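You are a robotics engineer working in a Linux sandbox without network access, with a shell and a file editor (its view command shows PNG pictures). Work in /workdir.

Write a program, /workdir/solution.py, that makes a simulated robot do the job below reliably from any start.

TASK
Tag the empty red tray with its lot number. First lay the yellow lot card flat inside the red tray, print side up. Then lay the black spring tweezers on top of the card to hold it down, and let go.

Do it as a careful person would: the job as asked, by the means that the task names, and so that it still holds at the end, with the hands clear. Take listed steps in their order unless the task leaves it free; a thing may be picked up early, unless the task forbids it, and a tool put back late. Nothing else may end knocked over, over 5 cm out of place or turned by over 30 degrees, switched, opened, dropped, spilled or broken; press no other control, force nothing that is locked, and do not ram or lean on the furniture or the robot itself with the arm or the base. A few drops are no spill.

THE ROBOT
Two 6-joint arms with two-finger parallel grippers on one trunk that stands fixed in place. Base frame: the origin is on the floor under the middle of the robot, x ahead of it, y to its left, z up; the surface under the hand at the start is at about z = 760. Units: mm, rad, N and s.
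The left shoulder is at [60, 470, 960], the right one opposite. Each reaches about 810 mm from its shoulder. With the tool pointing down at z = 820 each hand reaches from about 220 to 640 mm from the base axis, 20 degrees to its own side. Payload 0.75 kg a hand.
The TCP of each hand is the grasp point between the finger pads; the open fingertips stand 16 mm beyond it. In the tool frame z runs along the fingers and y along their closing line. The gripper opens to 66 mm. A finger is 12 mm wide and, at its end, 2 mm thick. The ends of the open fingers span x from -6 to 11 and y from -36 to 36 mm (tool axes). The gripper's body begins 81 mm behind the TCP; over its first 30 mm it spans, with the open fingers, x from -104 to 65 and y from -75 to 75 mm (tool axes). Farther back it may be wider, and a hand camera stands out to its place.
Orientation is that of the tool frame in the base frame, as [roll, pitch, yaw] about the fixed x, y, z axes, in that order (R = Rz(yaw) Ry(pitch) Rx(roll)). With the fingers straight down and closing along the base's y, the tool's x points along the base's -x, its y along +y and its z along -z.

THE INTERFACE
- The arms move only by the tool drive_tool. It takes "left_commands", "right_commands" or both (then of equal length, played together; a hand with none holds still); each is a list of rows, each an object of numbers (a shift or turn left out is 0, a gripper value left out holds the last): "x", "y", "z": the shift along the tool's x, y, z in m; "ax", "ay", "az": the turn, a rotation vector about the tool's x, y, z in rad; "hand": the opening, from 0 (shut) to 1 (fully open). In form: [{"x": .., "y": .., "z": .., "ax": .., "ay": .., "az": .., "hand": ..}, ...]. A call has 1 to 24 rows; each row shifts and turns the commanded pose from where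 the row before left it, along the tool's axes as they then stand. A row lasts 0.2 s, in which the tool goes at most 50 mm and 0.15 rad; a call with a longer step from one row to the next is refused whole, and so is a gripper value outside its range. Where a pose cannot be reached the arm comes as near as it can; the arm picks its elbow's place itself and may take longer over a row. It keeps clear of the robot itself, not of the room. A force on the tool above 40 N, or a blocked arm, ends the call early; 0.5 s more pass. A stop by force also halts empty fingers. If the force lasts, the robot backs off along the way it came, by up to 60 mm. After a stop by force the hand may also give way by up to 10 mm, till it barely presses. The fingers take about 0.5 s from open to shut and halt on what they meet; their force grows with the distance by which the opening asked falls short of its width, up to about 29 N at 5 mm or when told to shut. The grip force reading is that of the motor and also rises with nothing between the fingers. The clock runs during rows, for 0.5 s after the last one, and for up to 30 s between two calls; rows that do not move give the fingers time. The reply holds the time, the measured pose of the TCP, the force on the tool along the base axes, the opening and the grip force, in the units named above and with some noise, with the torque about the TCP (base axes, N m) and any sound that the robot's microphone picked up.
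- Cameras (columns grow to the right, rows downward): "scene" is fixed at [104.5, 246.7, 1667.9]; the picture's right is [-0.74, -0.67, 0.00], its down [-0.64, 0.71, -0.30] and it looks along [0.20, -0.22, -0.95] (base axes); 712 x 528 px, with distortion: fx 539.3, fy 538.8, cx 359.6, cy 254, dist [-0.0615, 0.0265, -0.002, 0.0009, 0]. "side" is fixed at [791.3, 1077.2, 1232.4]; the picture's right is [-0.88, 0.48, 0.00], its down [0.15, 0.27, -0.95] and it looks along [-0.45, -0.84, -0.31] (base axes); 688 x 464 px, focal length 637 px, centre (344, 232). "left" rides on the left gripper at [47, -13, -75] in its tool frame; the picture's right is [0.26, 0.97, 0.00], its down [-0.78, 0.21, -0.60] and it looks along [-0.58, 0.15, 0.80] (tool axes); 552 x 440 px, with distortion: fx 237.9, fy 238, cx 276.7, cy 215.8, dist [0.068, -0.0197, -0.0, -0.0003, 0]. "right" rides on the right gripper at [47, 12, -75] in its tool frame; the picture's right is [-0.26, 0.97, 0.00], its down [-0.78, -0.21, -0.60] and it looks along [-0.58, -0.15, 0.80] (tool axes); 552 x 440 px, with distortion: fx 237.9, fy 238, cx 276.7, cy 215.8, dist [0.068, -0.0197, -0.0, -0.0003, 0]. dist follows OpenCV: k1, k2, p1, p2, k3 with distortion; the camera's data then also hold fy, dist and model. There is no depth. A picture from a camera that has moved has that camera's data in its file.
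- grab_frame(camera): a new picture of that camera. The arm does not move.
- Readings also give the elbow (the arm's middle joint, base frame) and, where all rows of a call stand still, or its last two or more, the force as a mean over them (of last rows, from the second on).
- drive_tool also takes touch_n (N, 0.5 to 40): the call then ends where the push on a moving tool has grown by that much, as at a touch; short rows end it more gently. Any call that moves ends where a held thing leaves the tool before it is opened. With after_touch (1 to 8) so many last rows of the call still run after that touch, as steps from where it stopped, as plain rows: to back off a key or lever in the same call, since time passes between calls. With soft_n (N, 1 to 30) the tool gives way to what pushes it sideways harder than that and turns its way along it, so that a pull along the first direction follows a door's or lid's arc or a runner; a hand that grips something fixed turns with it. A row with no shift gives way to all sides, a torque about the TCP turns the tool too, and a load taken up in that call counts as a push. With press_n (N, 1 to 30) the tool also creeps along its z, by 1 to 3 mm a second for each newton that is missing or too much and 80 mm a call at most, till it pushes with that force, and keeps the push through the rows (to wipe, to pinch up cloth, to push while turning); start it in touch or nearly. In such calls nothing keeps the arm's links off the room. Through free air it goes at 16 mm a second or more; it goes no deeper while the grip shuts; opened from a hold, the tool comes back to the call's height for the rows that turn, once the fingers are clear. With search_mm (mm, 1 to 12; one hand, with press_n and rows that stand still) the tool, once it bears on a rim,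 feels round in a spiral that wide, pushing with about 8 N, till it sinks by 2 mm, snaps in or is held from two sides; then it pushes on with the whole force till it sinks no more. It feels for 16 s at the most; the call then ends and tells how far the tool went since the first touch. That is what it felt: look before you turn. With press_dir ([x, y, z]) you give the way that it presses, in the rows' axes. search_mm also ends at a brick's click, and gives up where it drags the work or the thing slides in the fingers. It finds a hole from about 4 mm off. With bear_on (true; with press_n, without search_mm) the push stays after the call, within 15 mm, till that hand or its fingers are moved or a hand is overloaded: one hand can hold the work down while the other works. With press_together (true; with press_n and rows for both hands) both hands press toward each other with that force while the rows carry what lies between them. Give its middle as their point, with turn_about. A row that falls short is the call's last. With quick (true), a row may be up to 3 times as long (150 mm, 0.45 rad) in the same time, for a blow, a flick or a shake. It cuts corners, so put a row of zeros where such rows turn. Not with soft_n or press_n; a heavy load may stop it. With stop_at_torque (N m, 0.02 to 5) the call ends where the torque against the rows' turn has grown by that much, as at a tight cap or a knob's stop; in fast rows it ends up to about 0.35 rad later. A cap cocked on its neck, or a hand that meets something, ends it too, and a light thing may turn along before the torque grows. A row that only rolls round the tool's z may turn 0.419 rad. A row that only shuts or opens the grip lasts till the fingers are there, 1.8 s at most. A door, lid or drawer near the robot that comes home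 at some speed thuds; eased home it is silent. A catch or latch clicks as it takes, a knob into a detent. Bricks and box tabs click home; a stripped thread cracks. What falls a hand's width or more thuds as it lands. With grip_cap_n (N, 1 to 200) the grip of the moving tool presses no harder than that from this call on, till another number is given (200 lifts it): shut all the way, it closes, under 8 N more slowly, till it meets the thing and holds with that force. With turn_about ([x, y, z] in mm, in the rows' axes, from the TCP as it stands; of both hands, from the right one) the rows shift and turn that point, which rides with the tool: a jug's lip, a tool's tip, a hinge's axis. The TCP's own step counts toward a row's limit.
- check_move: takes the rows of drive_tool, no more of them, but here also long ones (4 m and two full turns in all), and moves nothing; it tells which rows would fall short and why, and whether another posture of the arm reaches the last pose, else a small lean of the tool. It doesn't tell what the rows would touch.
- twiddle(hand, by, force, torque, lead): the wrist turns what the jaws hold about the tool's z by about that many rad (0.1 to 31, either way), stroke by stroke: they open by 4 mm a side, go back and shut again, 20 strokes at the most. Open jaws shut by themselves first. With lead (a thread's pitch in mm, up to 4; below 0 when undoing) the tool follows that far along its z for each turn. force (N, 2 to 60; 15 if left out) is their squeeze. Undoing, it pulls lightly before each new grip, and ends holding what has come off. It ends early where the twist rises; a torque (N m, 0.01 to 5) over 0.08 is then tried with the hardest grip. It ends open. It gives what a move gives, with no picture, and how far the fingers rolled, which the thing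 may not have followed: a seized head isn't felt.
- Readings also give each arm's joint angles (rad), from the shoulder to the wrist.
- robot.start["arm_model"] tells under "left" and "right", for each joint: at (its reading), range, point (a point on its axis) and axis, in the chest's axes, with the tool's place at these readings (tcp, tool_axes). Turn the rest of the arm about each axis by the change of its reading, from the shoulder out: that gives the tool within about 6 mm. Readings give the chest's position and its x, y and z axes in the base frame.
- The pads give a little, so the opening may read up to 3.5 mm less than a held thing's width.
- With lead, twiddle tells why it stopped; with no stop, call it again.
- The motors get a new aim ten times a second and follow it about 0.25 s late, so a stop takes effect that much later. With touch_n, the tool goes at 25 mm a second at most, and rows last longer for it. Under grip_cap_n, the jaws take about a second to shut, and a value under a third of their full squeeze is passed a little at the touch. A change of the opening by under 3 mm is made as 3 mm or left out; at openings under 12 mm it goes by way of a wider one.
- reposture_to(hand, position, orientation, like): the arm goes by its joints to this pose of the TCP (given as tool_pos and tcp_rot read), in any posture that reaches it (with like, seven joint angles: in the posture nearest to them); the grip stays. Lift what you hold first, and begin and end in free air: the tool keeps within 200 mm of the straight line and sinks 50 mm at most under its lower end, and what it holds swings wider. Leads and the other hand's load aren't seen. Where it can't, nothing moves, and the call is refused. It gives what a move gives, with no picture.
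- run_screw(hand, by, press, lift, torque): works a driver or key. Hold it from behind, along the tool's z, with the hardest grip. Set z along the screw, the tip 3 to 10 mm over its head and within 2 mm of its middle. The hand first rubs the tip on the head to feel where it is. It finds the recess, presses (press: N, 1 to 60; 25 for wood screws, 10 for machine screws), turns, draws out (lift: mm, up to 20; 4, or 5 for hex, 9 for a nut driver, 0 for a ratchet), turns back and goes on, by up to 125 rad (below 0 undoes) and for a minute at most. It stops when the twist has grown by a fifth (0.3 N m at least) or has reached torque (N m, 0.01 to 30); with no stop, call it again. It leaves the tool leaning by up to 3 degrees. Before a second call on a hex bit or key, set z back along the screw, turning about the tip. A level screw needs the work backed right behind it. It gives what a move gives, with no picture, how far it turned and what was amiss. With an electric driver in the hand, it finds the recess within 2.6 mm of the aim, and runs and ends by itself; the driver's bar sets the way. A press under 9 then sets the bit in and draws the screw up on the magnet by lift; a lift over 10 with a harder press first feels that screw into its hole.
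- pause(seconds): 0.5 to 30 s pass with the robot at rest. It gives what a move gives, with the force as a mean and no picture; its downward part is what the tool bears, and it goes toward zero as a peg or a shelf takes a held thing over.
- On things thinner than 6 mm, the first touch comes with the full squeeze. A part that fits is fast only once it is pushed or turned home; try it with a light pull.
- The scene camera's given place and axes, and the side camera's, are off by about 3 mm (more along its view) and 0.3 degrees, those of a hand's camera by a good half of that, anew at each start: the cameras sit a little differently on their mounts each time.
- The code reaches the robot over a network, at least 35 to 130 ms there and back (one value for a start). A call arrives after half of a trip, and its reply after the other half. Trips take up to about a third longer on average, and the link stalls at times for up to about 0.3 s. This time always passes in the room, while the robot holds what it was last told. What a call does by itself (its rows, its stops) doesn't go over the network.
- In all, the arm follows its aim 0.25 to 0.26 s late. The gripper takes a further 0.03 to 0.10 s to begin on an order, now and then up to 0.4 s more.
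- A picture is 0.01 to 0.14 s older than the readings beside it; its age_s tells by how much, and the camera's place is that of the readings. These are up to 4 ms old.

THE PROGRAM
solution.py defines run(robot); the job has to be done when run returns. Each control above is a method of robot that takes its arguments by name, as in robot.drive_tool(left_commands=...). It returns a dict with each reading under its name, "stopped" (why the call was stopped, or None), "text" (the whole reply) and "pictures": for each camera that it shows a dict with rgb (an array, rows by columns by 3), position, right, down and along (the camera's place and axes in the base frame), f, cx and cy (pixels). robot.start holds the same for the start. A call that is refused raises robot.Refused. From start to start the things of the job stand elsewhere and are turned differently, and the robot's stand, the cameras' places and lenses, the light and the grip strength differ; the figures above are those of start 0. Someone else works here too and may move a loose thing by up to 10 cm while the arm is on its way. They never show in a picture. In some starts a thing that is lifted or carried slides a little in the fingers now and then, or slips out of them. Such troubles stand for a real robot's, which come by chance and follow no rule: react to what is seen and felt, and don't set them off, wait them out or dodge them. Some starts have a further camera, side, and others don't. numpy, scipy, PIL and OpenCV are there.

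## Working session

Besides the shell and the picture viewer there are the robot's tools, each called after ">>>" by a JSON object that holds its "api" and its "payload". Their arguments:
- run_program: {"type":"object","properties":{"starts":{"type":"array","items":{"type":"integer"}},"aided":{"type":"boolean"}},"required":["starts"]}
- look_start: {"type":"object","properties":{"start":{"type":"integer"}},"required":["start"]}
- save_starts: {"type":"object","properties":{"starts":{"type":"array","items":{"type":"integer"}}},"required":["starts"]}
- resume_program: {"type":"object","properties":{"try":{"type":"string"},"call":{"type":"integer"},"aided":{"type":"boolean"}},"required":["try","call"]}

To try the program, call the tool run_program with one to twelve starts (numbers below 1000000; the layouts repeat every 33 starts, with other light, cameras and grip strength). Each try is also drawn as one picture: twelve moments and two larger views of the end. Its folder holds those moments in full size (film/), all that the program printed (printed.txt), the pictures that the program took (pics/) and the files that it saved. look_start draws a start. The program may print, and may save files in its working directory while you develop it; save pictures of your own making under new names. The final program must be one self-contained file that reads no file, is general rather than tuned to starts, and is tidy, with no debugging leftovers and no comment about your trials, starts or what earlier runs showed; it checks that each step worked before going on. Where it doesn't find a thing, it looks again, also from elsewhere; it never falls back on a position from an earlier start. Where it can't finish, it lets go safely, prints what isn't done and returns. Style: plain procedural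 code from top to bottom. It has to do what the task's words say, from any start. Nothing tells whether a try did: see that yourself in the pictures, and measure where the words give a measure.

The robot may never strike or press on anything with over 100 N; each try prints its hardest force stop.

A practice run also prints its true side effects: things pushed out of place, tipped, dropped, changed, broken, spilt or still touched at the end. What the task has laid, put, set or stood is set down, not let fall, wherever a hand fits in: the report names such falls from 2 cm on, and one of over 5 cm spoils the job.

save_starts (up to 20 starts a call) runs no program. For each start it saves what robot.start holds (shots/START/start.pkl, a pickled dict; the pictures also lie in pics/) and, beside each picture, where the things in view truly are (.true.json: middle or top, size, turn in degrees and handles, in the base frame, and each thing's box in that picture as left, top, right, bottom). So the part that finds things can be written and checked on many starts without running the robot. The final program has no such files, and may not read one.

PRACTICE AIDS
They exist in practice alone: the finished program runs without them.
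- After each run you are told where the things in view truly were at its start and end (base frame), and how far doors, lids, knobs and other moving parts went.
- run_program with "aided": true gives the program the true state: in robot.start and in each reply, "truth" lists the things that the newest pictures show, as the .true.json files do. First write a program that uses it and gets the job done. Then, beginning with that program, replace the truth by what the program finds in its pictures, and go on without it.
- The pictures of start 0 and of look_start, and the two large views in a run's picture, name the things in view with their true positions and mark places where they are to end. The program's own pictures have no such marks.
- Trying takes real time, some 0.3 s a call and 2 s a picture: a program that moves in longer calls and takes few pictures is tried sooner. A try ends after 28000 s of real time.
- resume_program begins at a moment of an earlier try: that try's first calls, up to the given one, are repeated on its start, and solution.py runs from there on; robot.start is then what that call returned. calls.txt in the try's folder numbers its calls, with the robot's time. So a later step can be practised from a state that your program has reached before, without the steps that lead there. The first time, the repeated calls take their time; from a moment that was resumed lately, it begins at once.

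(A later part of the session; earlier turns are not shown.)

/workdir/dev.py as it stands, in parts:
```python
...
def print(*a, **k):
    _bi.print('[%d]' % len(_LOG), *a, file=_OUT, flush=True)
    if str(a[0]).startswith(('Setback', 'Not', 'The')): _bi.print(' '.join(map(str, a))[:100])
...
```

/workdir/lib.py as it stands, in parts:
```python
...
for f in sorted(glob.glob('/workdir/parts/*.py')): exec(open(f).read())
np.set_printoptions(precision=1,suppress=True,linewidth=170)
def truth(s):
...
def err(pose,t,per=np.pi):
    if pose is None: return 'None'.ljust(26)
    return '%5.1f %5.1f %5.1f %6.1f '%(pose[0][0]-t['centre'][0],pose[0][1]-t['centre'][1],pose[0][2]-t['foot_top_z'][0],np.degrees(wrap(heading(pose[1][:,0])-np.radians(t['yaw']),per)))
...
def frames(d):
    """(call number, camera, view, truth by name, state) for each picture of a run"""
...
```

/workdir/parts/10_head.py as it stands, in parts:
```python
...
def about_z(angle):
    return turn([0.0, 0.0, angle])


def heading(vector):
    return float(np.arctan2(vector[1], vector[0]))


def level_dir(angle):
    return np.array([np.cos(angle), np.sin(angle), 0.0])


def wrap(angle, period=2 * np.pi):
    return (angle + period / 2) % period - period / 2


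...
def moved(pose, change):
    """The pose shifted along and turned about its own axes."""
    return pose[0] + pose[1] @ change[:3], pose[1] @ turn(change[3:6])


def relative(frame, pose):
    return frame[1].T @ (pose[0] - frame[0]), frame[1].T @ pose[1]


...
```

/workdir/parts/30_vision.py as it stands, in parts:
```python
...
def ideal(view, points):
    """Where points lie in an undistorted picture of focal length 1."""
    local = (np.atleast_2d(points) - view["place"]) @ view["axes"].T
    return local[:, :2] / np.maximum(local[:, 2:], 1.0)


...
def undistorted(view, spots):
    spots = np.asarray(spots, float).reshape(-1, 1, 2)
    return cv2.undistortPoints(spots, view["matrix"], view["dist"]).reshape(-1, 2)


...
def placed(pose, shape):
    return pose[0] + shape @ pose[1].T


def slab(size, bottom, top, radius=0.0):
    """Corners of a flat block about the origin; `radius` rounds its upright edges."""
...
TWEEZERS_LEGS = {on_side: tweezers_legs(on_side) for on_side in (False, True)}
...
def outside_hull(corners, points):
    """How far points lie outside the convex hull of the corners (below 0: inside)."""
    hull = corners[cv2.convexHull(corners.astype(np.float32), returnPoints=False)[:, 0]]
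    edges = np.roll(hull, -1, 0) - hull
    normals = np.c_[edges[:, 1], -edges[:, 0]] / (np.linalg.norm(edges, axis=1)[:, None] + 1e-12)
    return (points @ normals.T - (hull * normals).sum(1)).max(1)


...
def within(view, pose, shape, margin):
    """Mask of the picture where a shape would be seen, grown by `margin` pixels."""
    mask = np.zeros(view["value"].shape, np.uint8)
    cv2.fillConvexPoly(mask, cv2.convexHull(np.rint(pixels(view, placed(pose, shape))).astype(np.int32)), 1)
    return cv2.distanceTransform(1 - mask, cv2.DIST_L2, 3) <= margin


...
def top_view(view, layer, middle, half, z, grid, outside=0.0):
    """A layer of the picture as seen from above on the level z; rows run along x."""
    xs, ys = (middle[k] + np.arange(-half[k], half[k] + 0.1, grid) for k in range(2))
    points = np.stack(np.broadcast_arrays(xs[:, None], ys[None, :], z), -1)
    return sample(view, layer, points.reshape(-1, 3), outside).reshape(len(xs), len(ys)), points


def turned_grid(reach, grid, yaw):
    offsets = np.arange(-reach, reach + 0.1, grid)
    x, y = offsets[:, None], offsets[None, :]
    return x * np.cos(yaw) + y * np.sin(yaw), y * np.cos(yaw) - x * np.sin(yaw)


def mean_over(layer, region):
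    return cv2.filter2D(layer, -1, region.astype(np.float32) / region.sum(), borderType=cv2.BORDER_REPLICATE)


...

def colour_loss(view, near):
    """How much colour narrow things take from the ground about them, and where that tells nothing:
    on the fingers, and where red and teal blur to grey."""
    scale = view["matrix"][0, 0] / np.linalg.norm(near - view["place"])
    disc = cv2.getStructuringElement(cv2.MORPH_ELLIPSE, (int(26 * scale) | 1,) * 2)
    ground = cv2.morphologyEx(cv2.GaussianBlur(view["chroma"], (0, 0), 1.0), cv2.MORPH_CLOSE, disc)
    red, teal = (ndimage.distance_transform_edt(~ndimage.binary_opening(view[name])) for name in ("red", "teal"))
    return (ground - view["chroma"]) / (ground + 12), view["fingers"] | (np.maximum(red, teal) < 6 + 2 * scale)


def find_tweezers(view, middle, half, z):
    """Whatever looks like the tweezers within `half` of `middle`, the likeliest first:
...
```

View /workdir/v/a.png

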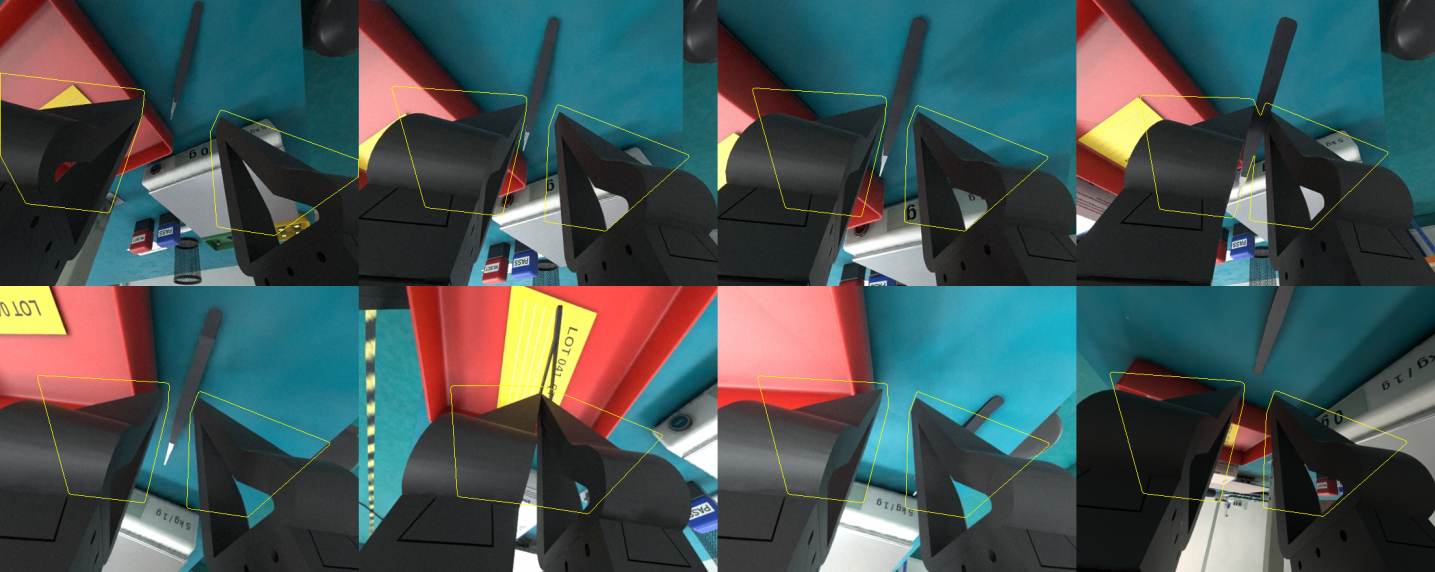

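```bash
cd /workdir; cat > t11.py <<'E'
from lib import *
import builtins, multiprocessing as mp
def one(d):
    out=[]; last=None
    global print
    lines=[]; print=lambda *a,**k: lines.append(a)
    for k,cam,get,T,st,rgb in frames(d):
        t=T.get('tweezers')
        if cam!='scene' or t is None or st['reading']['left_tool_pos'][1]<550: continue
        key=tuple(t['centre'])
        if key==last: continue
        last=key; v=get(); t0=time.time(); lines.clear()
        f=find_tweezers(v,np.array([450.,0,0]),(195,560),t['foot_top_z'][0] if t['foot_top_z'][0]<768 else 765)
        c=np.array(t['centre'][:2]); good=[i for i,x in enumerate(f) if np.linalg.norm(x[1][0][:2]-c)<25]
        s='%s %3d tilt %2d z %d '%(d[5:].ljust(12),k,t['tilt'],t['centre'][2])
        if good:
            x=f[good[0]]; s+='rank %d like %.2f side %d err %s'%(good[0],x[0],x[2],err(x[1],t,2*np.pi))
        else: s+='MISSED '+str([l for l in lines if np.linalg.norm(l[1][:2]-c)<40])
        s+=' false '+' '.join('%.2f(%d,%d)'%(x[0],*x[1][0][:2]) for i,x in enumerate(f) if i not in good)+' %.1fs'%(time.time()-t0)
        out.append(s)
    return out
if __name__=='__main__':
    ds=[d for b in sys.argv[1:] for d in sorted(glob.glob('runs/%03d_start*'%int(b)))]
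    cv2.setNumThreads(1)
    with mp.Pool(4) as p:
        for o in p.imap(one,ds):
            for s in o: builtins.print(s)
E
nproc; OMP_NUM_THREADS=1 OPENBLAS_NUM_THREADS=1 python3 t11.py 13 14
```

```text
2
   tweezers? [485. -68. 765.] 90 score 0.71 likeness 0.78 False
   tweezers? [483. -22. 765.] 96 score 0.66 likeness 0.78 False
   tweezers? [363. 370. 765.] 102 score 0.59 likeness 0.99 False
   tweezers? [373. 326. 765.] 102 score 0.31 likeness 0.99 False
   tweezers? [373. 156. 771.] 96 score 0.73 likeness 0.95 False
   tweezers? [377. 110. 771.] 96 score 0.38 likeness 0.96 False
   tweezers? [371. 202. 771.] 90 score 0.19 likeness 0.98 False
   tweezers? [ 501. -226.  765.] 90 score 0.72 likeness 0.89 False
   tweezers? [333. 254. 765.] 0 score 0.64 likeness 0.99 False
   tweezers? [ 499. -180.  765.] 96 score 0.58 likeness 0.91 False
   tweezers? [287. 254. 765.] 0 score 0.38 likeness 0.96 False
   tweezers? [365.  12. 771.] 90 score 0.71 likeness 0.93 False
   tweezers? [365. -34. 771.] 96 score 0.47 likeness 0.94 False
   tweezers? [473.  22. 771.] 66 score 0.19 likeness 0.52 True
   tweezers? [365.  58. 771.] 90 score 0.18 likeness 0.94 False
   tweezers? [ 581. -214.  765.] 90 score 0.81 likeness 0.69 False
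   tweezers? [ 577. -168.  765.] 96 score 0.67 likeness 0.72 False
   tweezers? [537. 194. 765.] 96 score 0.64 likeness 0.98 False
   tweezers? [ 581. -260.  765.] 90 score 0.44 likeness 0.77 False
   tweezers? [513. -30. 771.] 114 score 0.79 likeness 0.95 False
   tweezers? [495.  12. 771.] 114 score 0.41 likeness 0.96 False
   tweezers? [ 499. -210.  771.] 84 score 0.23 likeness 0.45 False
   tweezers? [ 499. -302.  771.] 96 score 0.22 likeness 0.44 False
   tweezers? [335. 186. 765.] 0 score 0.46 likeness 0.97 False
   tweezers? [ 491. -168.  765.] 90 score 0.45 likeness 0.82 False
   tweezers? [ 489. -122.  765.] 96 score 0.35 likeness 0.80 False
   tweezers? [381. 186. 765.] 0 score 0.27 likeness 0.98 False
   tweezers? [399.  50. 771.] 90 score 0.70 likeness 0.96 False
   tweezers? [401.   4. 771.] 96 score 0.46 likeness 0.97 False
   tweezers? [399.  96. 771.] 90 score 0.19 likeness 0.98 False
   tweezers? [317. 276. 765.] 6 score 0.67 likeness 0.99 False
   tweezers? [ 357. -182.  765.] 90 score 0.49 likeness 0.57 False
   tweezers? [ 463. -160.  765.] 90 score 0.49 likeness 0.69 False
   tweezers? [ 357. -136.  765.] 90 score 0.46 likeness 0.75 False
   tweezers? [365.  62. 771.] 90 score 0.80 likeness 0.96 False
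   tweezers? [369. 108. 771.] 84 score 0.37 likeness 0.97 False
   tweezers? [427.  -2. 771.] 60 score 0.36 likeness 0.75 False
   tweezers? [451.  42. 771.] 60 score 0.35 likeness 0.62 False
   tweezers? [495. -38. 765.] 90 score 0.81 likeness 0.87 False
   tweezers? [337. 390. 765.] 84 score 0.67 likeness 0.98 False
   tweezers? [493. -84. 765.] 96 score 0.66 likeness 0.84 False
   tweezers? [331. 344. 765.] 84 score 0.36 likeness 0.99 False
   tweezers? [361. 152. 771.] 108 score 0.78 likeness 0.92 False
   tweezers? [377. 108. 771.] 114 score 0.47 likeness 0.93 False
   tweezers? [293.  84. 771.] 108 score 0.24 likeness 0.75 True
   tweezers? [273. 148. 771.] 108 score 0.24 likeness 0.63 True
   tweezers? [497. -70. 765.] 90 score 0.86 likeness 0.87 False
   tweezers? [497. -24. 765.] 96 score 0.72 likeness 0.90 False
   tweezers? [403. 334. 765.] 138 score 0.72 likeness 0.98 False
   tweezers? [437. 304. 765.] 144 score 0.37 likeness 0.96 False
   tweezers? [401. 140. 770.] 96 score 0.46 likeness 0.81 True
   tweezers? [ 415. -154.  770.] 90 score 0.25 likeness 0.65 False
   tweezers? [405.  64. 770.] 0 score 0.25 likeness 0.63 False
   tweezers? [ 415. -102.  770.] 90 score 0.24 likeness 0.52 False
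   tweezers? [ 469. -140.  765.] 90 score 0.67 likeness 0.73 False
   tweezers? [469. -94. 765.] 90 score 0.63 likeness 0.68 False
   tweezers? [425. 356. 765.] 126 score 0.61 likeness 0.98 False
   tweezers? [413. -40. 765.] 0 score 0.61 likeness 0.60 False
   tweezers? [367. 124. 771.] 78 score 0.76 likeness 0.96 False
   tweezers? [357.  80. 771.] 78 score 0.40 likeness 0.97 False
   tweezers? [377. 168. 771.] 78 score 0.26 likeness 0.98 False
   tweezers? [ 389. -226.  771.] 90 score 0.21 likeness 0.67 False
   tweezers? [ 581. -214.  765.] 90 score 0.81 likeness 0.69 False
   tweezers? [ 577. -168.  765.] 96 score 0.67 likeness 0.72 False
   tweezers? [537. 194. 765.] 96 score 0.64 likeness 0.98 False
   tweezers? [ 581. -260.  765.] 90 score 0.44 likeness 0.77 False
   tweezers? [335. 186. 765.] 0 score 0.46 likeness 0.97 False
   tweezers? [ 491. -168.  765.] 90 score 0.45 likeness 0.82 False
   tweezers? [ 489. -122.  765.] 96 score 0.35 likeness 0.80 False
   tweezers? [381. 186. 765.] 0 score 0.27 likeness 0.98 False
   tweezers? [425.  26. 770.] 90 score 0.19 likeness 0.56 True
   tweezers? [341. -28.   5.] 90 score 0.28 likeness 0.86 False
   tweezers? [339.  18.   5.] 90 score 0.26 likeness 0.84 False
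   tweezers? [635.  28.   5.] 90 score 0.23 likeness 0.72 False
   tweezers? [635.  74.   5.] 90 score 0.22 likeness 0.82 False
   tweezers? [ 487. -114.  765.] 90 score 0.69 likeness 0.85 False
   tweezers? [381. 268. 765.] 0 score 0.63 likeness 0.99 False
   tweezers? [487. -68. 765.] 96 score 0.52 likeness 0.87 False
   tweezers? [427. 270. 765.] 0 score 0.34 likeness 0.99 False
   tweezers? [363. 130. 771.] 96 score 0.74 likeness 0.93 False
   tweezers? [369.  84. 771.] 96 score 0.45 likeness 0.93 False
   tweezers? [357. 176. 771.] 96 score 0.22 likeness 0.94 False
   tweezers? [359.  40. 771.] 0 score 0.19 likeness 0.55 False
   tweezers? [467. -76. 765.] 90 score 0.76 likeness 0.70 False
   tweezers? [431. 360. 765.] 30 score 0.69 likeness 0.97 False
   tweezers? [ 467. -122.  765.] 90 score 0.58 likeness 0.70 False
   tweezers? [461. -30. 765.] 102 score 0.33 likeness 0.78 False
   tweezers? [367. 146. 771.] 96 score 0.78 likeness 0.96 False
   tweezers? [371. 100. 771.] 96 score 0.38 likeness 0.96 False
   tweezers? [387. -90. 771.] 90 score 0.28 likeness 0.53 False
   tweezers? [ 387. -186.  771.] 96 score 0.24 likeness 0.52 False
   tweezers? [493. 308. 765.] 84 score 0.48 likeness 0.98 False
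   tweezers? [471. -80. 765.] 90 score 0.38 likeness 0.69 False
   tweezers? [ 471. -126.  765.] 90 score 0.38 likeness 0.70 False
   tweezers? [499. 354. 765.] 84 score 0.26 likeness 0.99 False
   tweezers? [403.  66. 771.] 84 score 0.72 likeness 0.97 False
   tweezers? [407. 112. 771.] 84 score 0.39 likeness 0.98 False
   tweezers? [399.  20. 771.] 84 score 0.21 likeness 0.85 False
   tweezers? [405. -42. 771.] 0 score 0.19 likeness 0.92 False
   tweezers? [503. -94. 765.] 90 score 0.84 likeness 0.89 False
   tweezers? [ 505. -140.  765.] 90 score 0.70 likeness 0.88 False
   tweezers? [333. 348. 765.] 24 score 0.60 likeness 0.98 False
   tweezers? [451. -30. 765.] 0 score 0.35 likeness 0.51 False
   tweezers? [379. 112. 771.] 72 score 0.76 likeness 0.95 False
   tweezers? [ 423. -114.  771.] 90 score 0.34 likeness 0.63 False
   tweezers? [ 423. -214.  771.] 90 score 0.34 likeness 0.64 False
   tweezers? [391. 156. 771.] 72 score 0.33 likeness 0.97 False
   tweezers? [ 505. -128.  765.] 90 score 0.81 likeness 0.89 False
   tweezers? [505. -82. 765.] 96 score 0.69 likeness 0.91 False
   tweezers? [369. 322. 765.] 60 score 0.65 likeness 0.98 False
   tweezers? [349. 280. 765.] 66 score 0.34 likeness 0.98 False
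   tweezers? [383.  90. 771.] 78 score 0.80 likeness 0.94 False
   tweezers? [393. 134. 771.] 78 score 0.36 likeness 0.96 False
   tweezers? [373.  46. 771.] 78 score 0.32 likeness 0.94 False
   tweezers? [477. 128. 771.] 78 score 0.18 likeness 0.42 True
   tweezers? [491. -54. 765.] 90 score 0.85 likeness 0.88 False
   tweezers? [ 493. -100.  765.] 90 score 0.73 likeness 0.89 False
   tweezers? [459. 372. 765.] 84 score 0.65 likeness 0.98 False
   tweezers? [439.   8. 765.] 0 score 0.63 likeness 0.68 False
   tweezers? [361. 150. 771.] 102 score 0.81 likeness 0.96 False
   tweezers? [371. 106. 771.] 102 score 0.49 likeness 0.95 False
   tweezers? [351. 194. 771.] 102 score 0.29 likeness 0.99 False
   tweezers? [413. -76. 771.] 90 score 0.26 likeness 0.65 False
   tweezers? [ 505. -126.  765.] 90 score 0.79 likeness 0.88 False
   tweezers? [391. 300. 765.] 102 score 0.70 likeness 0.97 False
   tweezers? [ 505. -172.  765.] 96 score 0.64 likeness 0.86 False
   tweezers? [315. 362. 765.] 6 score 0.33 likeness 0.69 False
   tweezers? [385.  50. 771.] 114 score 0.84 likeness 0.94 False
   tweezers? [403.   8. 771.] 114 score 0.38 likeness 0.95 False
   tweezers? [315. 356. 771.] 0 score 0.33 likeness 0.71 False
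   tweezers? [367.  92. 771.] 108 score 0.30 likeness 0.97 False
   tweezers? [ 473. -142.  765.] 90 score 0.80 likeness 0.78 False
   tweezers? [375. 234. 765.] 0 score 0.65 likeness 0.99 False
   tweezers? [ 471. -188.  765.] 96 score 0.63 likeness 0.77 False
   tweezers? [ 371. -186.  765.] 90 score 0.50 likeness 0.64 False
   tweezers? [367. 258. 765.] 36 score 0.39 likeness 0.84 True
   tweezers? [407. 280. 765.] 24 score 0.19 likeness 0.87 False
   tweezers? [375.  64. 765.] 108 score 0.18 likeness 0.59 False
   tweezers? [479. 408. 765.] 138 score 0.15 likeness 0.45 True
013_start0     3 tilt  0 z 761 rank 0 like 0.98 side 0 err   5.6   5.4   0.0   -0.2  false 0.89(501,-111) 0.88(501,-115) 3.4s
013_start0    48 tilt  0 z 767 rank 0 like 0.97 side 0 err   4.9  -0.5   0.0   -0.0  false 0.64(420,-190) 0.63(421,-137) 3.3s
013_start10    3 tilt  0 z 761 rank 0 like 0.99 side 0 err   2.5   7.8   0.0   -0.2  false 0.78(481,-48) 0.78(481,-49) 3.8s
013_start10   50 tilt  0 z 767 rank 0 like 0.98 side 0 err   5.3   2.8   0.0   -0.1  false  3.0s
013_start15    3 tilt  0 z 761 rank 0 like 0.98 side 0 err   6.0   0.6   0.0   -0.2  false 0.77(579,-234) 0.72(578,-201) 0.69(578,-206) 3.3s
013_start16    3 tilt  0 z 761 rank 0 like 0.99 side 0 err   1.5  -0.8   0.0    0.1  false 0.75(360,-156) 0.69(460,-165) 3.5s
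013_start16   46 tilt  0 z 767 rank 0 like 0.97 side 0 err  -0.6  -0.9   0.0   -0.1  false 0.75(431,3) 0.62(441,22) 3.1s
013_start2     3 tilt  0 z 761 rank 0 like 0.98 side 0 err  -6.6  -4.2   0.0   -0.2  false 0.82(485,-150) 0.80(485,-152) 3.0s
013_start2    52 tilt 89 z 1033 MISSED [] false  2.5s
013_start2    56 tilt 90 z 5 MISSED [] false 0.86(340,-31) 0.84(339,-3) 0.82(633,52) 0.72(633,50) 3.0s
013_start5     3 tilt  0 z 761 rank 0 like 0.99 side 0 err  -1.6   2.7   0.0   -0.2  false 0.87(492,-54) 0.84(492,-57) 3.1s
013_start5    47 tilt  0 z 767 rank 0 like 0.93 side 0 err  -3.6   6.2   0.0   -0.0  false 0.75(283,95) 0.63(263,163) 3.1s
013_start6     3 tilt  0 z 761 rank 0 like 0.98 side 0 err   5.4   1.8   0.0    0.0  false 0.91(504,-112) 0.89(504,-113) 3.1s
013_start6    46 tilt  0 z 767 rank 0 like 0.96 side 0 err   4.3  -3.3   0.0   -0.5  false  3.2s
013_start9     3 tilt  0 z 761 rank 0 like 0.99 side 0 err  -1.2  -2.6   0.0    0.1  false 0.91(498,-213) 0.89(498,-215) 3.1s
013_start9    61 tilt  0 z 767 rank 0 like 0.94 side 0 err  -1.2  -3.6   0.0   -0.4  false  3.3s
014_start11    3 tilt  0 z 761 rank 0 like 0.99 side 0 err  -7.0  -0.6   0.0   -0.6  false 0.87(485,-104) 0.85(485,-105) 3.4s
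014_start11   66 tilt  0 z 767 rank 0 like 0.94 side 0 err  -4.4   0.7   0.0   -0.9  false  3.4s
014_start13    3 tilt  0 z 761 rank 0 like 0.98 side 0 err  -3.2   1.5   0.0   -0.6  false 0.90(495,-53) 0.87(495,-55) 3.3s
014_start13   48 tilt 90 z 785 rank 0 like 0.81 side 1 err  -1.6   1.2   0.0    1.2  false 0.65(415,-130) 0.63(380,61) 3.2s
014_start14    3 tilt  0 z 761 rank 0 like 0.98 side 0 err  -1.0  -0.2   0.0   -0.3  false 0.89(490,-75) 0.88(490,-71) 0.68(425,9) 3.2s
014_start14   68 tilt  0 z 767 rank 0 like 0.99 side 0 err  -1.0  -3.7   0.0    0.3  false 0.65(411,-100) 3.3s
014_start15    3 tilt  0 z 761 rank 0 like 0.98 side 0 err   5.9   0.6   0.0   -0.2  false 0.77(579,-234) 0.72(578,-201) 0.69(578,-206) 3.3s
014_start15   64 tilt  0 z 767 rank 0 like 0.96 side 0 err   6.6  -2.5   0.0   -0.1  false  3.3s
014_start17    3 tilt  0 z 761 rank 0 like 0.97 side 0 err  -3.7   2.7   0.0   -0.0  false 0.78(465,-87) 0.70(465,-92) 0.70(465,-97) 3.2s
014_start17   49 tilt  0 z 767 rank 0 like 0.96 side 0 err  -4.3   6.4   0.0    0.0  false  3.3s
014_start18    3 tilt  0 z 761 rank 0 like 0.98 side 0 err  -1.3   2.4   0.0   -0.1  false 0.73(467,-120) 0.68(467,-115) 0.60(416,-38) 3.2s
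014_start18   46 tilt  0 z 767 rank 0 like 0.98 side 0 err  -2.2  -0.9   0.0   -0.5  false 0.67(389,-201) 3.3s
014_start19    3 tilt  0 z 761 rank 0 like 0.97 side 0 err   4.8   4.2   0.0    0.7  false 0.88(503,-143) 0.86(503,-146) 0.69(322,361) 3.0s
014_start19   68 tilt  0 z 767 rank 0 like 0.97 side 0 err   7.2   3.4   0.0    0.5  false 0.71(323,358) 3.1s
014_start2     3 tilt  0 z 761 rank 0 like 0.98 side 0 err  -6.5  -4.2   0.0   -0.2  false 0.82(485,-150) 0.80(485,-152) 3.1s
014_start2    49 tilt  0 z 767 rank 0 like 0.98 side 0 err   0.1  -4.5   0.0    0.4  false  3.0s
014_start21    3 tilt  0 z 761 rank 0 like 0.99 side 0 err   2.0  -2.6   0.0    0.3  false 0.70(464,-101) 0.69(464,-99) 1.8s
014_start21   51 tilt  0 z 767 rank 0 like 0.98 side 0 err   2.1   1.2   0.0   -0.4  false 0.92(420,-41) 1.6s
014_start31    3 tilt  0 z 761 rank 0 like 0.99 side 0 err  -1.6  -5.8   0.0   -0.3  false 0.78(471,-161) 0.77(471,-164) 0.64(372,-202) 1.5s
014_start31   49 tilt 90 z 765 rank 1 like 0.84 side 1 err   1.8  -7.6   0.0   -4.8  false 0.87(356,250) 1.6s
```

```bash
cd /workdir; python3 - <<'E'
p='parts/30_vision.py'; s=open(p).read()
a=s.index('def colour_loss')
s=s[:a]+'''def narrow_things(view, near):
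    """How much colour narrow things take from the ground about them, how much of that is by dark ones,
    and where it tells nothing: on the fingers, and where red and teal blur to grey."""
    scale = view["matrix"][0, 0] / np.linalg.norm(near - view["place"])
    disc = cv2.getStructuringElement(cv2.MORPH_ELLIPSE, (int(26 * scale) | 1,) * 2)
    chroma, value = (cv2.morphologyEx(cv2.GaussianBlur(view[name], (0, 0), 1.0), cv2.MORPH_CLOSE, disc)
                     for name in ("chroma", "value"))
    loss = (chroma - view["chroma"]) / (chroma + 12)
    red, teal = (ndimage.distance_transform_edt(~ndimage.binary_opening(view[name])) for name in ("red", "teal"))
    unsure = view["fingers"] | (np.maximum(red, teal) < 6 + 2 * scale)
    return loss, loss * np.clip((0.97 - view["value"] / (value + 1)) / 0.12, 0, 1) * ~unsure, unsure


def match_tweezers(view, loss, unsure, guess, on_side):
    """Shift and turn the tweezers' legs until they best match the colour lost about `guess`.
    Returns how alike the two are, from 0 to 1, and the pose."""
    band = within(view, guess, slab(np.array([170.0, 40.0]), 0.0, 20.0), 0) & ~unsure
    spots = np.argwhere(band)[::1 + band.sum() // 2500]
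    if len(spots) < 200:
        return 0.0, guess
    points, seen = undistorted(view, spots[:, ::-1]), loss[tuple(spots.T)]

    def pose(change):
        return moved(guess, np.array([change[0], change[1], 0, 0, 0, change[2] / 50]))

    def unlikeness(change):
        legs = [outside_hull(ideal(view, placed(pose(change), leg)), points) for leg in TWEEZERS_LEGS[on_side]]
        drawn = 0.5 - 0.5 * np.tanh(np.min(legs, 0) * view["matrix"][0, 0] / 1.3)
        spread = np.cov(drawn, seen)
        return -spread[0, 1] / np.sqrt(spread[0, 0] * max(spread[1, 1], 0.12 * spread[0, 0]) + 1e-5)

    simplex = np.vstack([np.zeros(3), np.diag([8.0, 3.0, 2.0])])
    best = optimize.minimize(unlikeness, simplex[0], method="Nelder-Mead",
                             options={"initial_simplex": simplex, "xatol": 0.3, "fatol": 0.002})
    return -best.fun, pose(best.x)


def find_tweezers(view, middle, half, z):
    """Whatever looks like the tweezers within `half` of `middle`, the likeliest first:
    for each its likeness, its pose and whether it lies on its side."""
    loss, dark, unsure = narrow_things(view, np.r_[middle[:2], z])
    bars, points = top_view(view, dark, middle, np.add(half, 50), z + 5, 2.0)
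    clutter = bars + top_view(view, view["grey"] & ~view["fingers"], middle, np.add(half, 50), z + 5, 2.0, 0.5)[0]
    scores = []
    for yaw in np.radians(np.arange(0, 180, 6)):
        along, across = turned_grid(50, 2.0, yaw)
        core = [mean_over(bars, (np.abs(along - shift) < 22) & (np.abs(across) < 4)) for shift in (-22, 22)]
        flanks = [mean_over(clutter, (np.abs(along) < 44) & (np.abs(across - shift) < 2)) for shift in (-16, 16)]
        scores.append(0.5 * np.minimum(*core) + 0.25 * np.add(*core) - 0.35 * np.maximum(*flanks))
    score, yaws = np.max(scores, 0), np.radians(6 * np.argmax(scores, 0))
    score[(np.abs(points[..., :2] - middle[:2]) > half).any(2)] = 0
    found = []
    while len(found) < 4 and score.max() > 0.15:
        spot = np.unravel_index(np.argmax(score), score.shape)
        fits = []
        for on_side in (False, True):
            for yaw in yaws[spot] + np.array([0.0, np.pi]):
                guess = np.r_[points[spot][:2], z] + 14 * level_dir(yaw), about_z(yaw)
                fits.append((*match_tweezers(view, loss, unsure, guess, on_side), on_side))
        found.append(max(fits, key=lambda item: item[0]))
        print("   tweezers?", points[spot], "score %.2f" % score[spot], np.array([f[0] for f in fits]))  #DEV
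        local = (points - points[spot]) @ about_z(yaws[spot])
        score[(np.abs(local[..., :2]) < (80, 25)).all(2)] = 0
    return sorted((item for item in found if item[0] > 0.6), key=lambda item: -item[0])
'''
open(p,'w').write(s)
s=open('t11.py').read()
s=s.replace("    global print\n    lines=[]; print=lambda *a,**k: lines.append(a)","    import lib\n    lines=[]; lib.print=lambda *a,**k: lines.append(a)")
s=s.replace("        out.append(s)","        if not good or good[0] or f[good[0]][0]<0.93 or len(f)>1 or abs(wrap(heading(f[0][1][1][:,0])-np.radians(t['yaw'])))>0.05: out.append(s)").replace("mp.Pool(4)","mp.Pool(2)")
open('t11.py','w').write(s)
E
export OMP_NUM_THREADS=1 OPENBLAS_NUM_THREADS=1; python3 t11.py 12 13 14 | cut -c1-150
```

```text
012_start12    3 tilt  0 z 761 rank 0 like 0.95 side 0 err   1.5  -1.6   0.0   -0.7  false 0.65(360,48) 1.8s
012_start16    3 tilt  0 z 761 rank 0 like 0.98 side 0 err   1.5  -0.9   0.0    0.1  false 0.80(461,62) 0.72(430,3) 1.7s
012_start16   38 tilt  0 z 761 rank 0 like 0.98 side 0 err   0.5   0.1   0.0    0.2  false 0.81(461,62) 0.77(429,1) 1.7s
012_start16   52 tilt  0 z 761 rank 0 like 0.98 side 0 err   1.9  -0.2   0.0   -0.3  false 0.81(461,63) 0.77(429,1) 1.6s
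012_start16   73 tilt  0 z 761 rank 0 like 0.98 side 0 err   1.4  -0.3   0.0   -0.1  false 0.81(461,62) 0.77(429,0) 0.60(389,73) 1.8s
013_start0     3 tilt  0 z 761 rank 0 like 0.98 side 0 err   5.4   5.3   0.0   -0.2  false 0.89(502,-121) 1.7s
013_start16    3 tilt  0 z 761 rank 0 like 0.98 side 0 err   1.4  -0.9   0.0    0.2  false 0.80(461,62) 0.72(430,3) 1.8s
013_start16   46 tilt  0 z 767 rank 0 like 0.94 side 0 err  -0.6  -0.4   0.0    0.1  false 0.82(462,62) 0.79(432,5) 1.6s
013_start2    52 tilt 89 z 1033 MISSED [] false  1.2s
013_start2    56 tilt 90 z 5 MISSED [] false 0.70(634,23) 1.2s
013_start5     3 tilt  0 z 761 rank 0 like 0.97 side 0 err  -2.3  -1.7   0.0   -0.1  false 0.71(285,94) 1.6s
013_start5    47 tilt  0 z 767 rank 0 like 0.92 side 0 err  -3.8   6.6   0.0 -176.7  false 0.71(290,91) 0.67(263,163) 1.6s
013_start6     3 tilt  0 z 761 rank 0 like 0.98 side 0 err   5.4   1.8   0.0   -0.0  false 0.92(504,-121) 1.6s
013_start9     3 tilt  0 z 761 rank 0 like 0.97 side 0 err   4.4  -2.6   0.0  178.1  false 0.90(498,-221) 1.7s
013_start9    61 tilt  0 z 767 rank 0 like 0.92 side 0 err  -1.0  -2.2   0.0    0.3  false  1.3s
014_start11   66 tilt  0 z 767 rank 0 like 0.93 side 0 err  -5.1   4.8   0.0 -178.2  false  1.4s
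014_start13    3 tilt  0 z 761 rank 0 like 0.98 side 0 err  -3.3   1.7   0.0   -0.6  false 0.89(495,-66) 1.7s
014_start13   48 tilt 90 z 785 rank 0 like 0.81 side 1 err  -1.5   0.9   0.0    1.2  false 0.72(423,65) 0.64(383,63) 1.5s
014_start14    3 tilt  0 z 761 rank 0 like 0.98 side 0 err  -1.1  -0.1   0.0   -0.4  false 0.88(490,-79) 0.64(428,9) 1.5s
014_start14   68 tilt  0 z 767 rank 0 like 0.95 side 0 err  -2.4   3.5   0.0 -177.5  false  1.5s
014_start19    3 tilt  0 z 761 rank 0 like 0.97 side 0 err   4.8   4.5   0.0    0.5  false 0.64(323,361) 1.6s
014_start19   68 tilt  0 z 767 rank 0 like 0.94 side 0 err   6.7   4.9   0.0    0.6  false 0.71(324,358) 1.3s
014_start2    49 tilt  0 z 767 rank 0 like 0.95 side 0 err  -0.1   2.4   0.0 -176.5  false  1.2s
014_start31   49 tilt 90 z 765 rank 0 like 0.84 side 1 err   1.6  -7.7   0.0   -4.7  false  1.3s
```

```bash
cd /workdir; python3 - <<'E'
p='parts/30_vision.py'; s=open(p).read()
s=s.replace('''                fits.append((*match_tweezers(view, loss, unsure, guess, on_side), on_side))
''','''                for _ in range(2):
                    likeness, guess = match_tweezers(view, loss, unsure, guess, on_side)
                fits.append((likeness, guess, on_side))
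''')
open(p,'w').write(s)
s=open('t11.py').read()
s=s.replace("or len(f)>1 ","or (len(f)>1 and f[1][0]>0.8 and k>3)")
s=s.replace("        if not good or","        s+=str([l[3] for l in lines if np.linalg.norm(l[1][:2]-c)<40]).replace('array','')\n        if not good or")
open('t11.py','w').write(s)
E
sed -i 's/precision=1/precision=2/' lib.py
export OMP_NUM_THREADS=1 OPENBLAS_NUM_THREADS=1; python3 t11.py 12 13 14 | cut -c1-180
```

```text
013_start2    52 tilt 89 z 1033 MISSED [] false  1.3s[]
013_start2    56 tilt 90 z 5 MISSED [] false 0.74(633,51) 1.2s[]
013_start5    47 tilt  0 z 767 rank 0 like 0.91 side 0 err  -2.4   2.9   0.0    0.0  false 0.67(289,96) 0.64(267,167) 2.2s[([0.9 , 0.91, 0.63, 0.62])]
013_start9    61 tilt  0 z 767 rank 0 like 0.92 side 0 err  -0.9  -2.3   0.0    0.2  false  1.5s[([0.91, 0.92, 0.68, 0.69])]
014_start11   66 tilt  0 z 767 rank 0 like 0.92 side 0 err  -4.5   1.8   0.0   -0.9  false  1.6s[([0.91, 0.92, 0.63, 0.64])]
014_start13   48 tilt 90 z 785 rank 0 like 0.81 side 1 err  -1.5   0.9   0.0    1.2  false 0.66(383,63) 0.65(427,62) 2.0s[([0.69, 0.69, 0.57, 0.81])]
014_start31   49 tilt 90 z 765 rank 0 like 0.84 side 1 err   1.6  -7.8   0.0   -4.8  false  1.5s[([0.83, 0.81, 0.84, 0.58])]
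```

```bash
cd /workdir; cat > t12.py <<'E'
from lib import *
import lib, builtins, multiprocessing as mp
def one(d):
    out=[]; lines=[]; lib.print=lambda *a,**k: lines.append(a); prev=None
    for k,cam,get,T,st,rgb in frames(d):
        t=T.get('tweezers'); r=st['reading']
        if cam!='left' or t is None or r['left_width']<15 or r['left_tcp_rot'][0]**2<7.3: continue
        c=np.array(t['centre'],float); lines.clear()
        if r['left_width']>45:
            if np.linalg.norm(c[:2]-r['left_tool_pos'][:2])>60: prev=None; continue
            f=find_tweezers(get(),c,(40,40),760.0); prev=f[0] if f else None
            out.append('%s %s %s |'%(d[5:].ljust(12),err(prev and prev[1],t,2*np.pi),lines[0][3] if lines else ''))
        elif prev and out:
            v=get(); loss,dark,unsure=narrow_things(v,prev[1][0]); l,p=match_tweezers(v,loss,unsure,prev[1],prev[2])
            out[-1]+=' %.2f %s'%(l,relative(prev[1],p)[0][:2].round(1)); prev=(l,p,prev[2])
    return out
if __name__=='__main__':
    ds=[d for b in sys.argv[1:] for d in sorted(glob.glob('runs/%03d_start*'%int(b)))]
    with mp.Pool(2) as p:
        for o in p.imap(one,ds):
            for s in o: builtins.print(s)
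E
export OMP_NUM_THREADS=1 OPENBLAS_NUM_THREADS=1; python3 t12.py 13 14 15 | cut -c1-140
```

```text
013_start0    -8.1  -8.8   0.0    6.0  [0.97 0.91 0.56 0.5 ] | 0.96 [5.8 3.9] 0.96 [4.4 1.3]
013_start10    1.4  -1.0   0.0   -1.8  [0.92 0.98 0.49 0.5 ] | 0.97 [ 0.7 -0.6] 0.98 [ 0.3 -0.7]
013_start16   12.7   2.4   0.0   -2.8  [0.92 0.98 0.6  0.47] | 0.98 [2.6 2.5] 0.98 [1.1 2.1]
013_start5    -5.0  -5.1   0.0   -1.9  [0.96 0.98 0.59 0.57] | 0.98 [-2.   1.8] 0.98 [-3.5  0.7]
013_start6    -4.7 -17.1   0.0    4.0  [0.97 0.94 0.55 0.57] | 0.94 [7.5 2.1] 0.97 [2.8 0.1]
013_start9    -2.2   7.6   0.0    1.3  [0.93 0.98 0.6  0.44] | 0.98 [0.2 1.3] 0.97 [-1.8  0.9]
014_start11    2.4   3.4   0.0   -2.9  [0.98 0.94 0.57 0.56] | 0.98 [-2.3 -3.6] 0.98 [-1.4 -1.5]
014_start13   -5.9   5.5   0.0    0.5  [0.95 0.97 0.49 0.55] | 0.96 [7.  2.4] 0.97 [-0.1  1.3]
014_start14   -3.5   3.2   0.0   -0.8  [0.94 0.98 0.49 0.54] | 0.98 [-1.3  1.3] 0.98 [-0.6  0.8]
014_start15    4.8  -5.3   0.0   -0.3  [0.98 0.94 0.71 0.57] | 0.99 [0.7 1.3] 0.99 [-2.1  1.1]
014_start17   -2.7   5.4   0.0   -5.3  [0.96 0.91 0.61 0.45] | 0.96 [ 0.7 -3.2] 0.96 [ 1.  -1.4]
014_start18   -0.6  -3.4   0.0    3.4  [0.89 0.97 0.39 0.58] | 0.97 [-0.6  1.3] 0.97 [-0.1  1. ]
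014_start19   -3.4   4.6   0.0   -2.5  [0.91 0.97 0.49 0.55] | 0.97 [1.2 0.9] 0.97 [0. 1.]
014_start2    -7.8  -0.3   0.0    2.5  [0.97 0.93 0.48 0.53] | 0.96 [3.2 3.4] 0.97 [1.8 1. ]
014_start21   -0.4  -4.0   0.0    0.2  [0.99 0.97 0.52 0.63] | 0.99 [-1.8  0.3] 0.98 [1.3 0.3]
014_start31   -2.9   3.2   0.0    0.5  [0.98 0.91 0.56 0.42] | 0.98 [-0.  -1.4] 0.98 [ 0.7 -1. ]
015_start13   -5.3   5.2   0.0    0.3  [0.96 0.98 0.6  0.55] | 0.98 [0.5 1.7] 0.98 [2.3 1.6]
015_start31   -6.3   3.4   0.0    0.2  [0.99 0.95 0.47 0.59] | 0.98 [ 0.2 -1.5] 0.04 [14.1  4.8]
```

```bash
cd /workdir; python3 - <<'E'
import pickle
for d in ('014_start13','014_start31','015_start31','013_start2','014_start17','012_start15'):
    L=pickle.load(open(f'runs/{d}/log.pkl','rb'))['log']
    print(d,[(k,l['r']['left_width'],l['r']['left_gripper_force']) for k,l in enumerate(L,1) if l['call']=='drive_tool' and l['r']['left_width']<4])
E
```

```text
014_start13 [(14, 1.2, 31.0), (15, 1.2, 30.4), (17, 1.2, 30.8), (18, 2.8, 10.3), (40, 0.0, 22.6), (41, 0.0, 22.8), (42, 0.0, 23.0), (43, 0.0, 22.9), (44, 0.0, 23.3)]
014_start31 [(13, 1.2, 32.8), (14, 1.2, 33.1), (16, 1.2, 33.1), (17, 2.0, 9.7), (18, 3.9, 7.1), (37, 0.0, 32.8), (40, 0.0, 25.6), (41, 0.0, 26.0), (42, 0.0, 25.2), (43, 0.0, 24.9), (44, 0.0, 25.5), (45, 0.0, 25.3)]
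015_start31 [(12, 0.0, 25.2), (13, 0.0, 24.9)]
013_start2 [(29, 1.2, 32.7), (30, 1.2, 32.7), (32, 1.2, 33.0), (33, 2.9, 8.2), (49, 0.0, 33.3), (50, 0.0, 33.0), (51, 0.0, 33.2)]
014_start17 [(17, 1.1, 33.0), (18, 1.1, 32.9), (20, 1.1, 32.4), (21, 2.8, 8.4)]
012_start15 []
```

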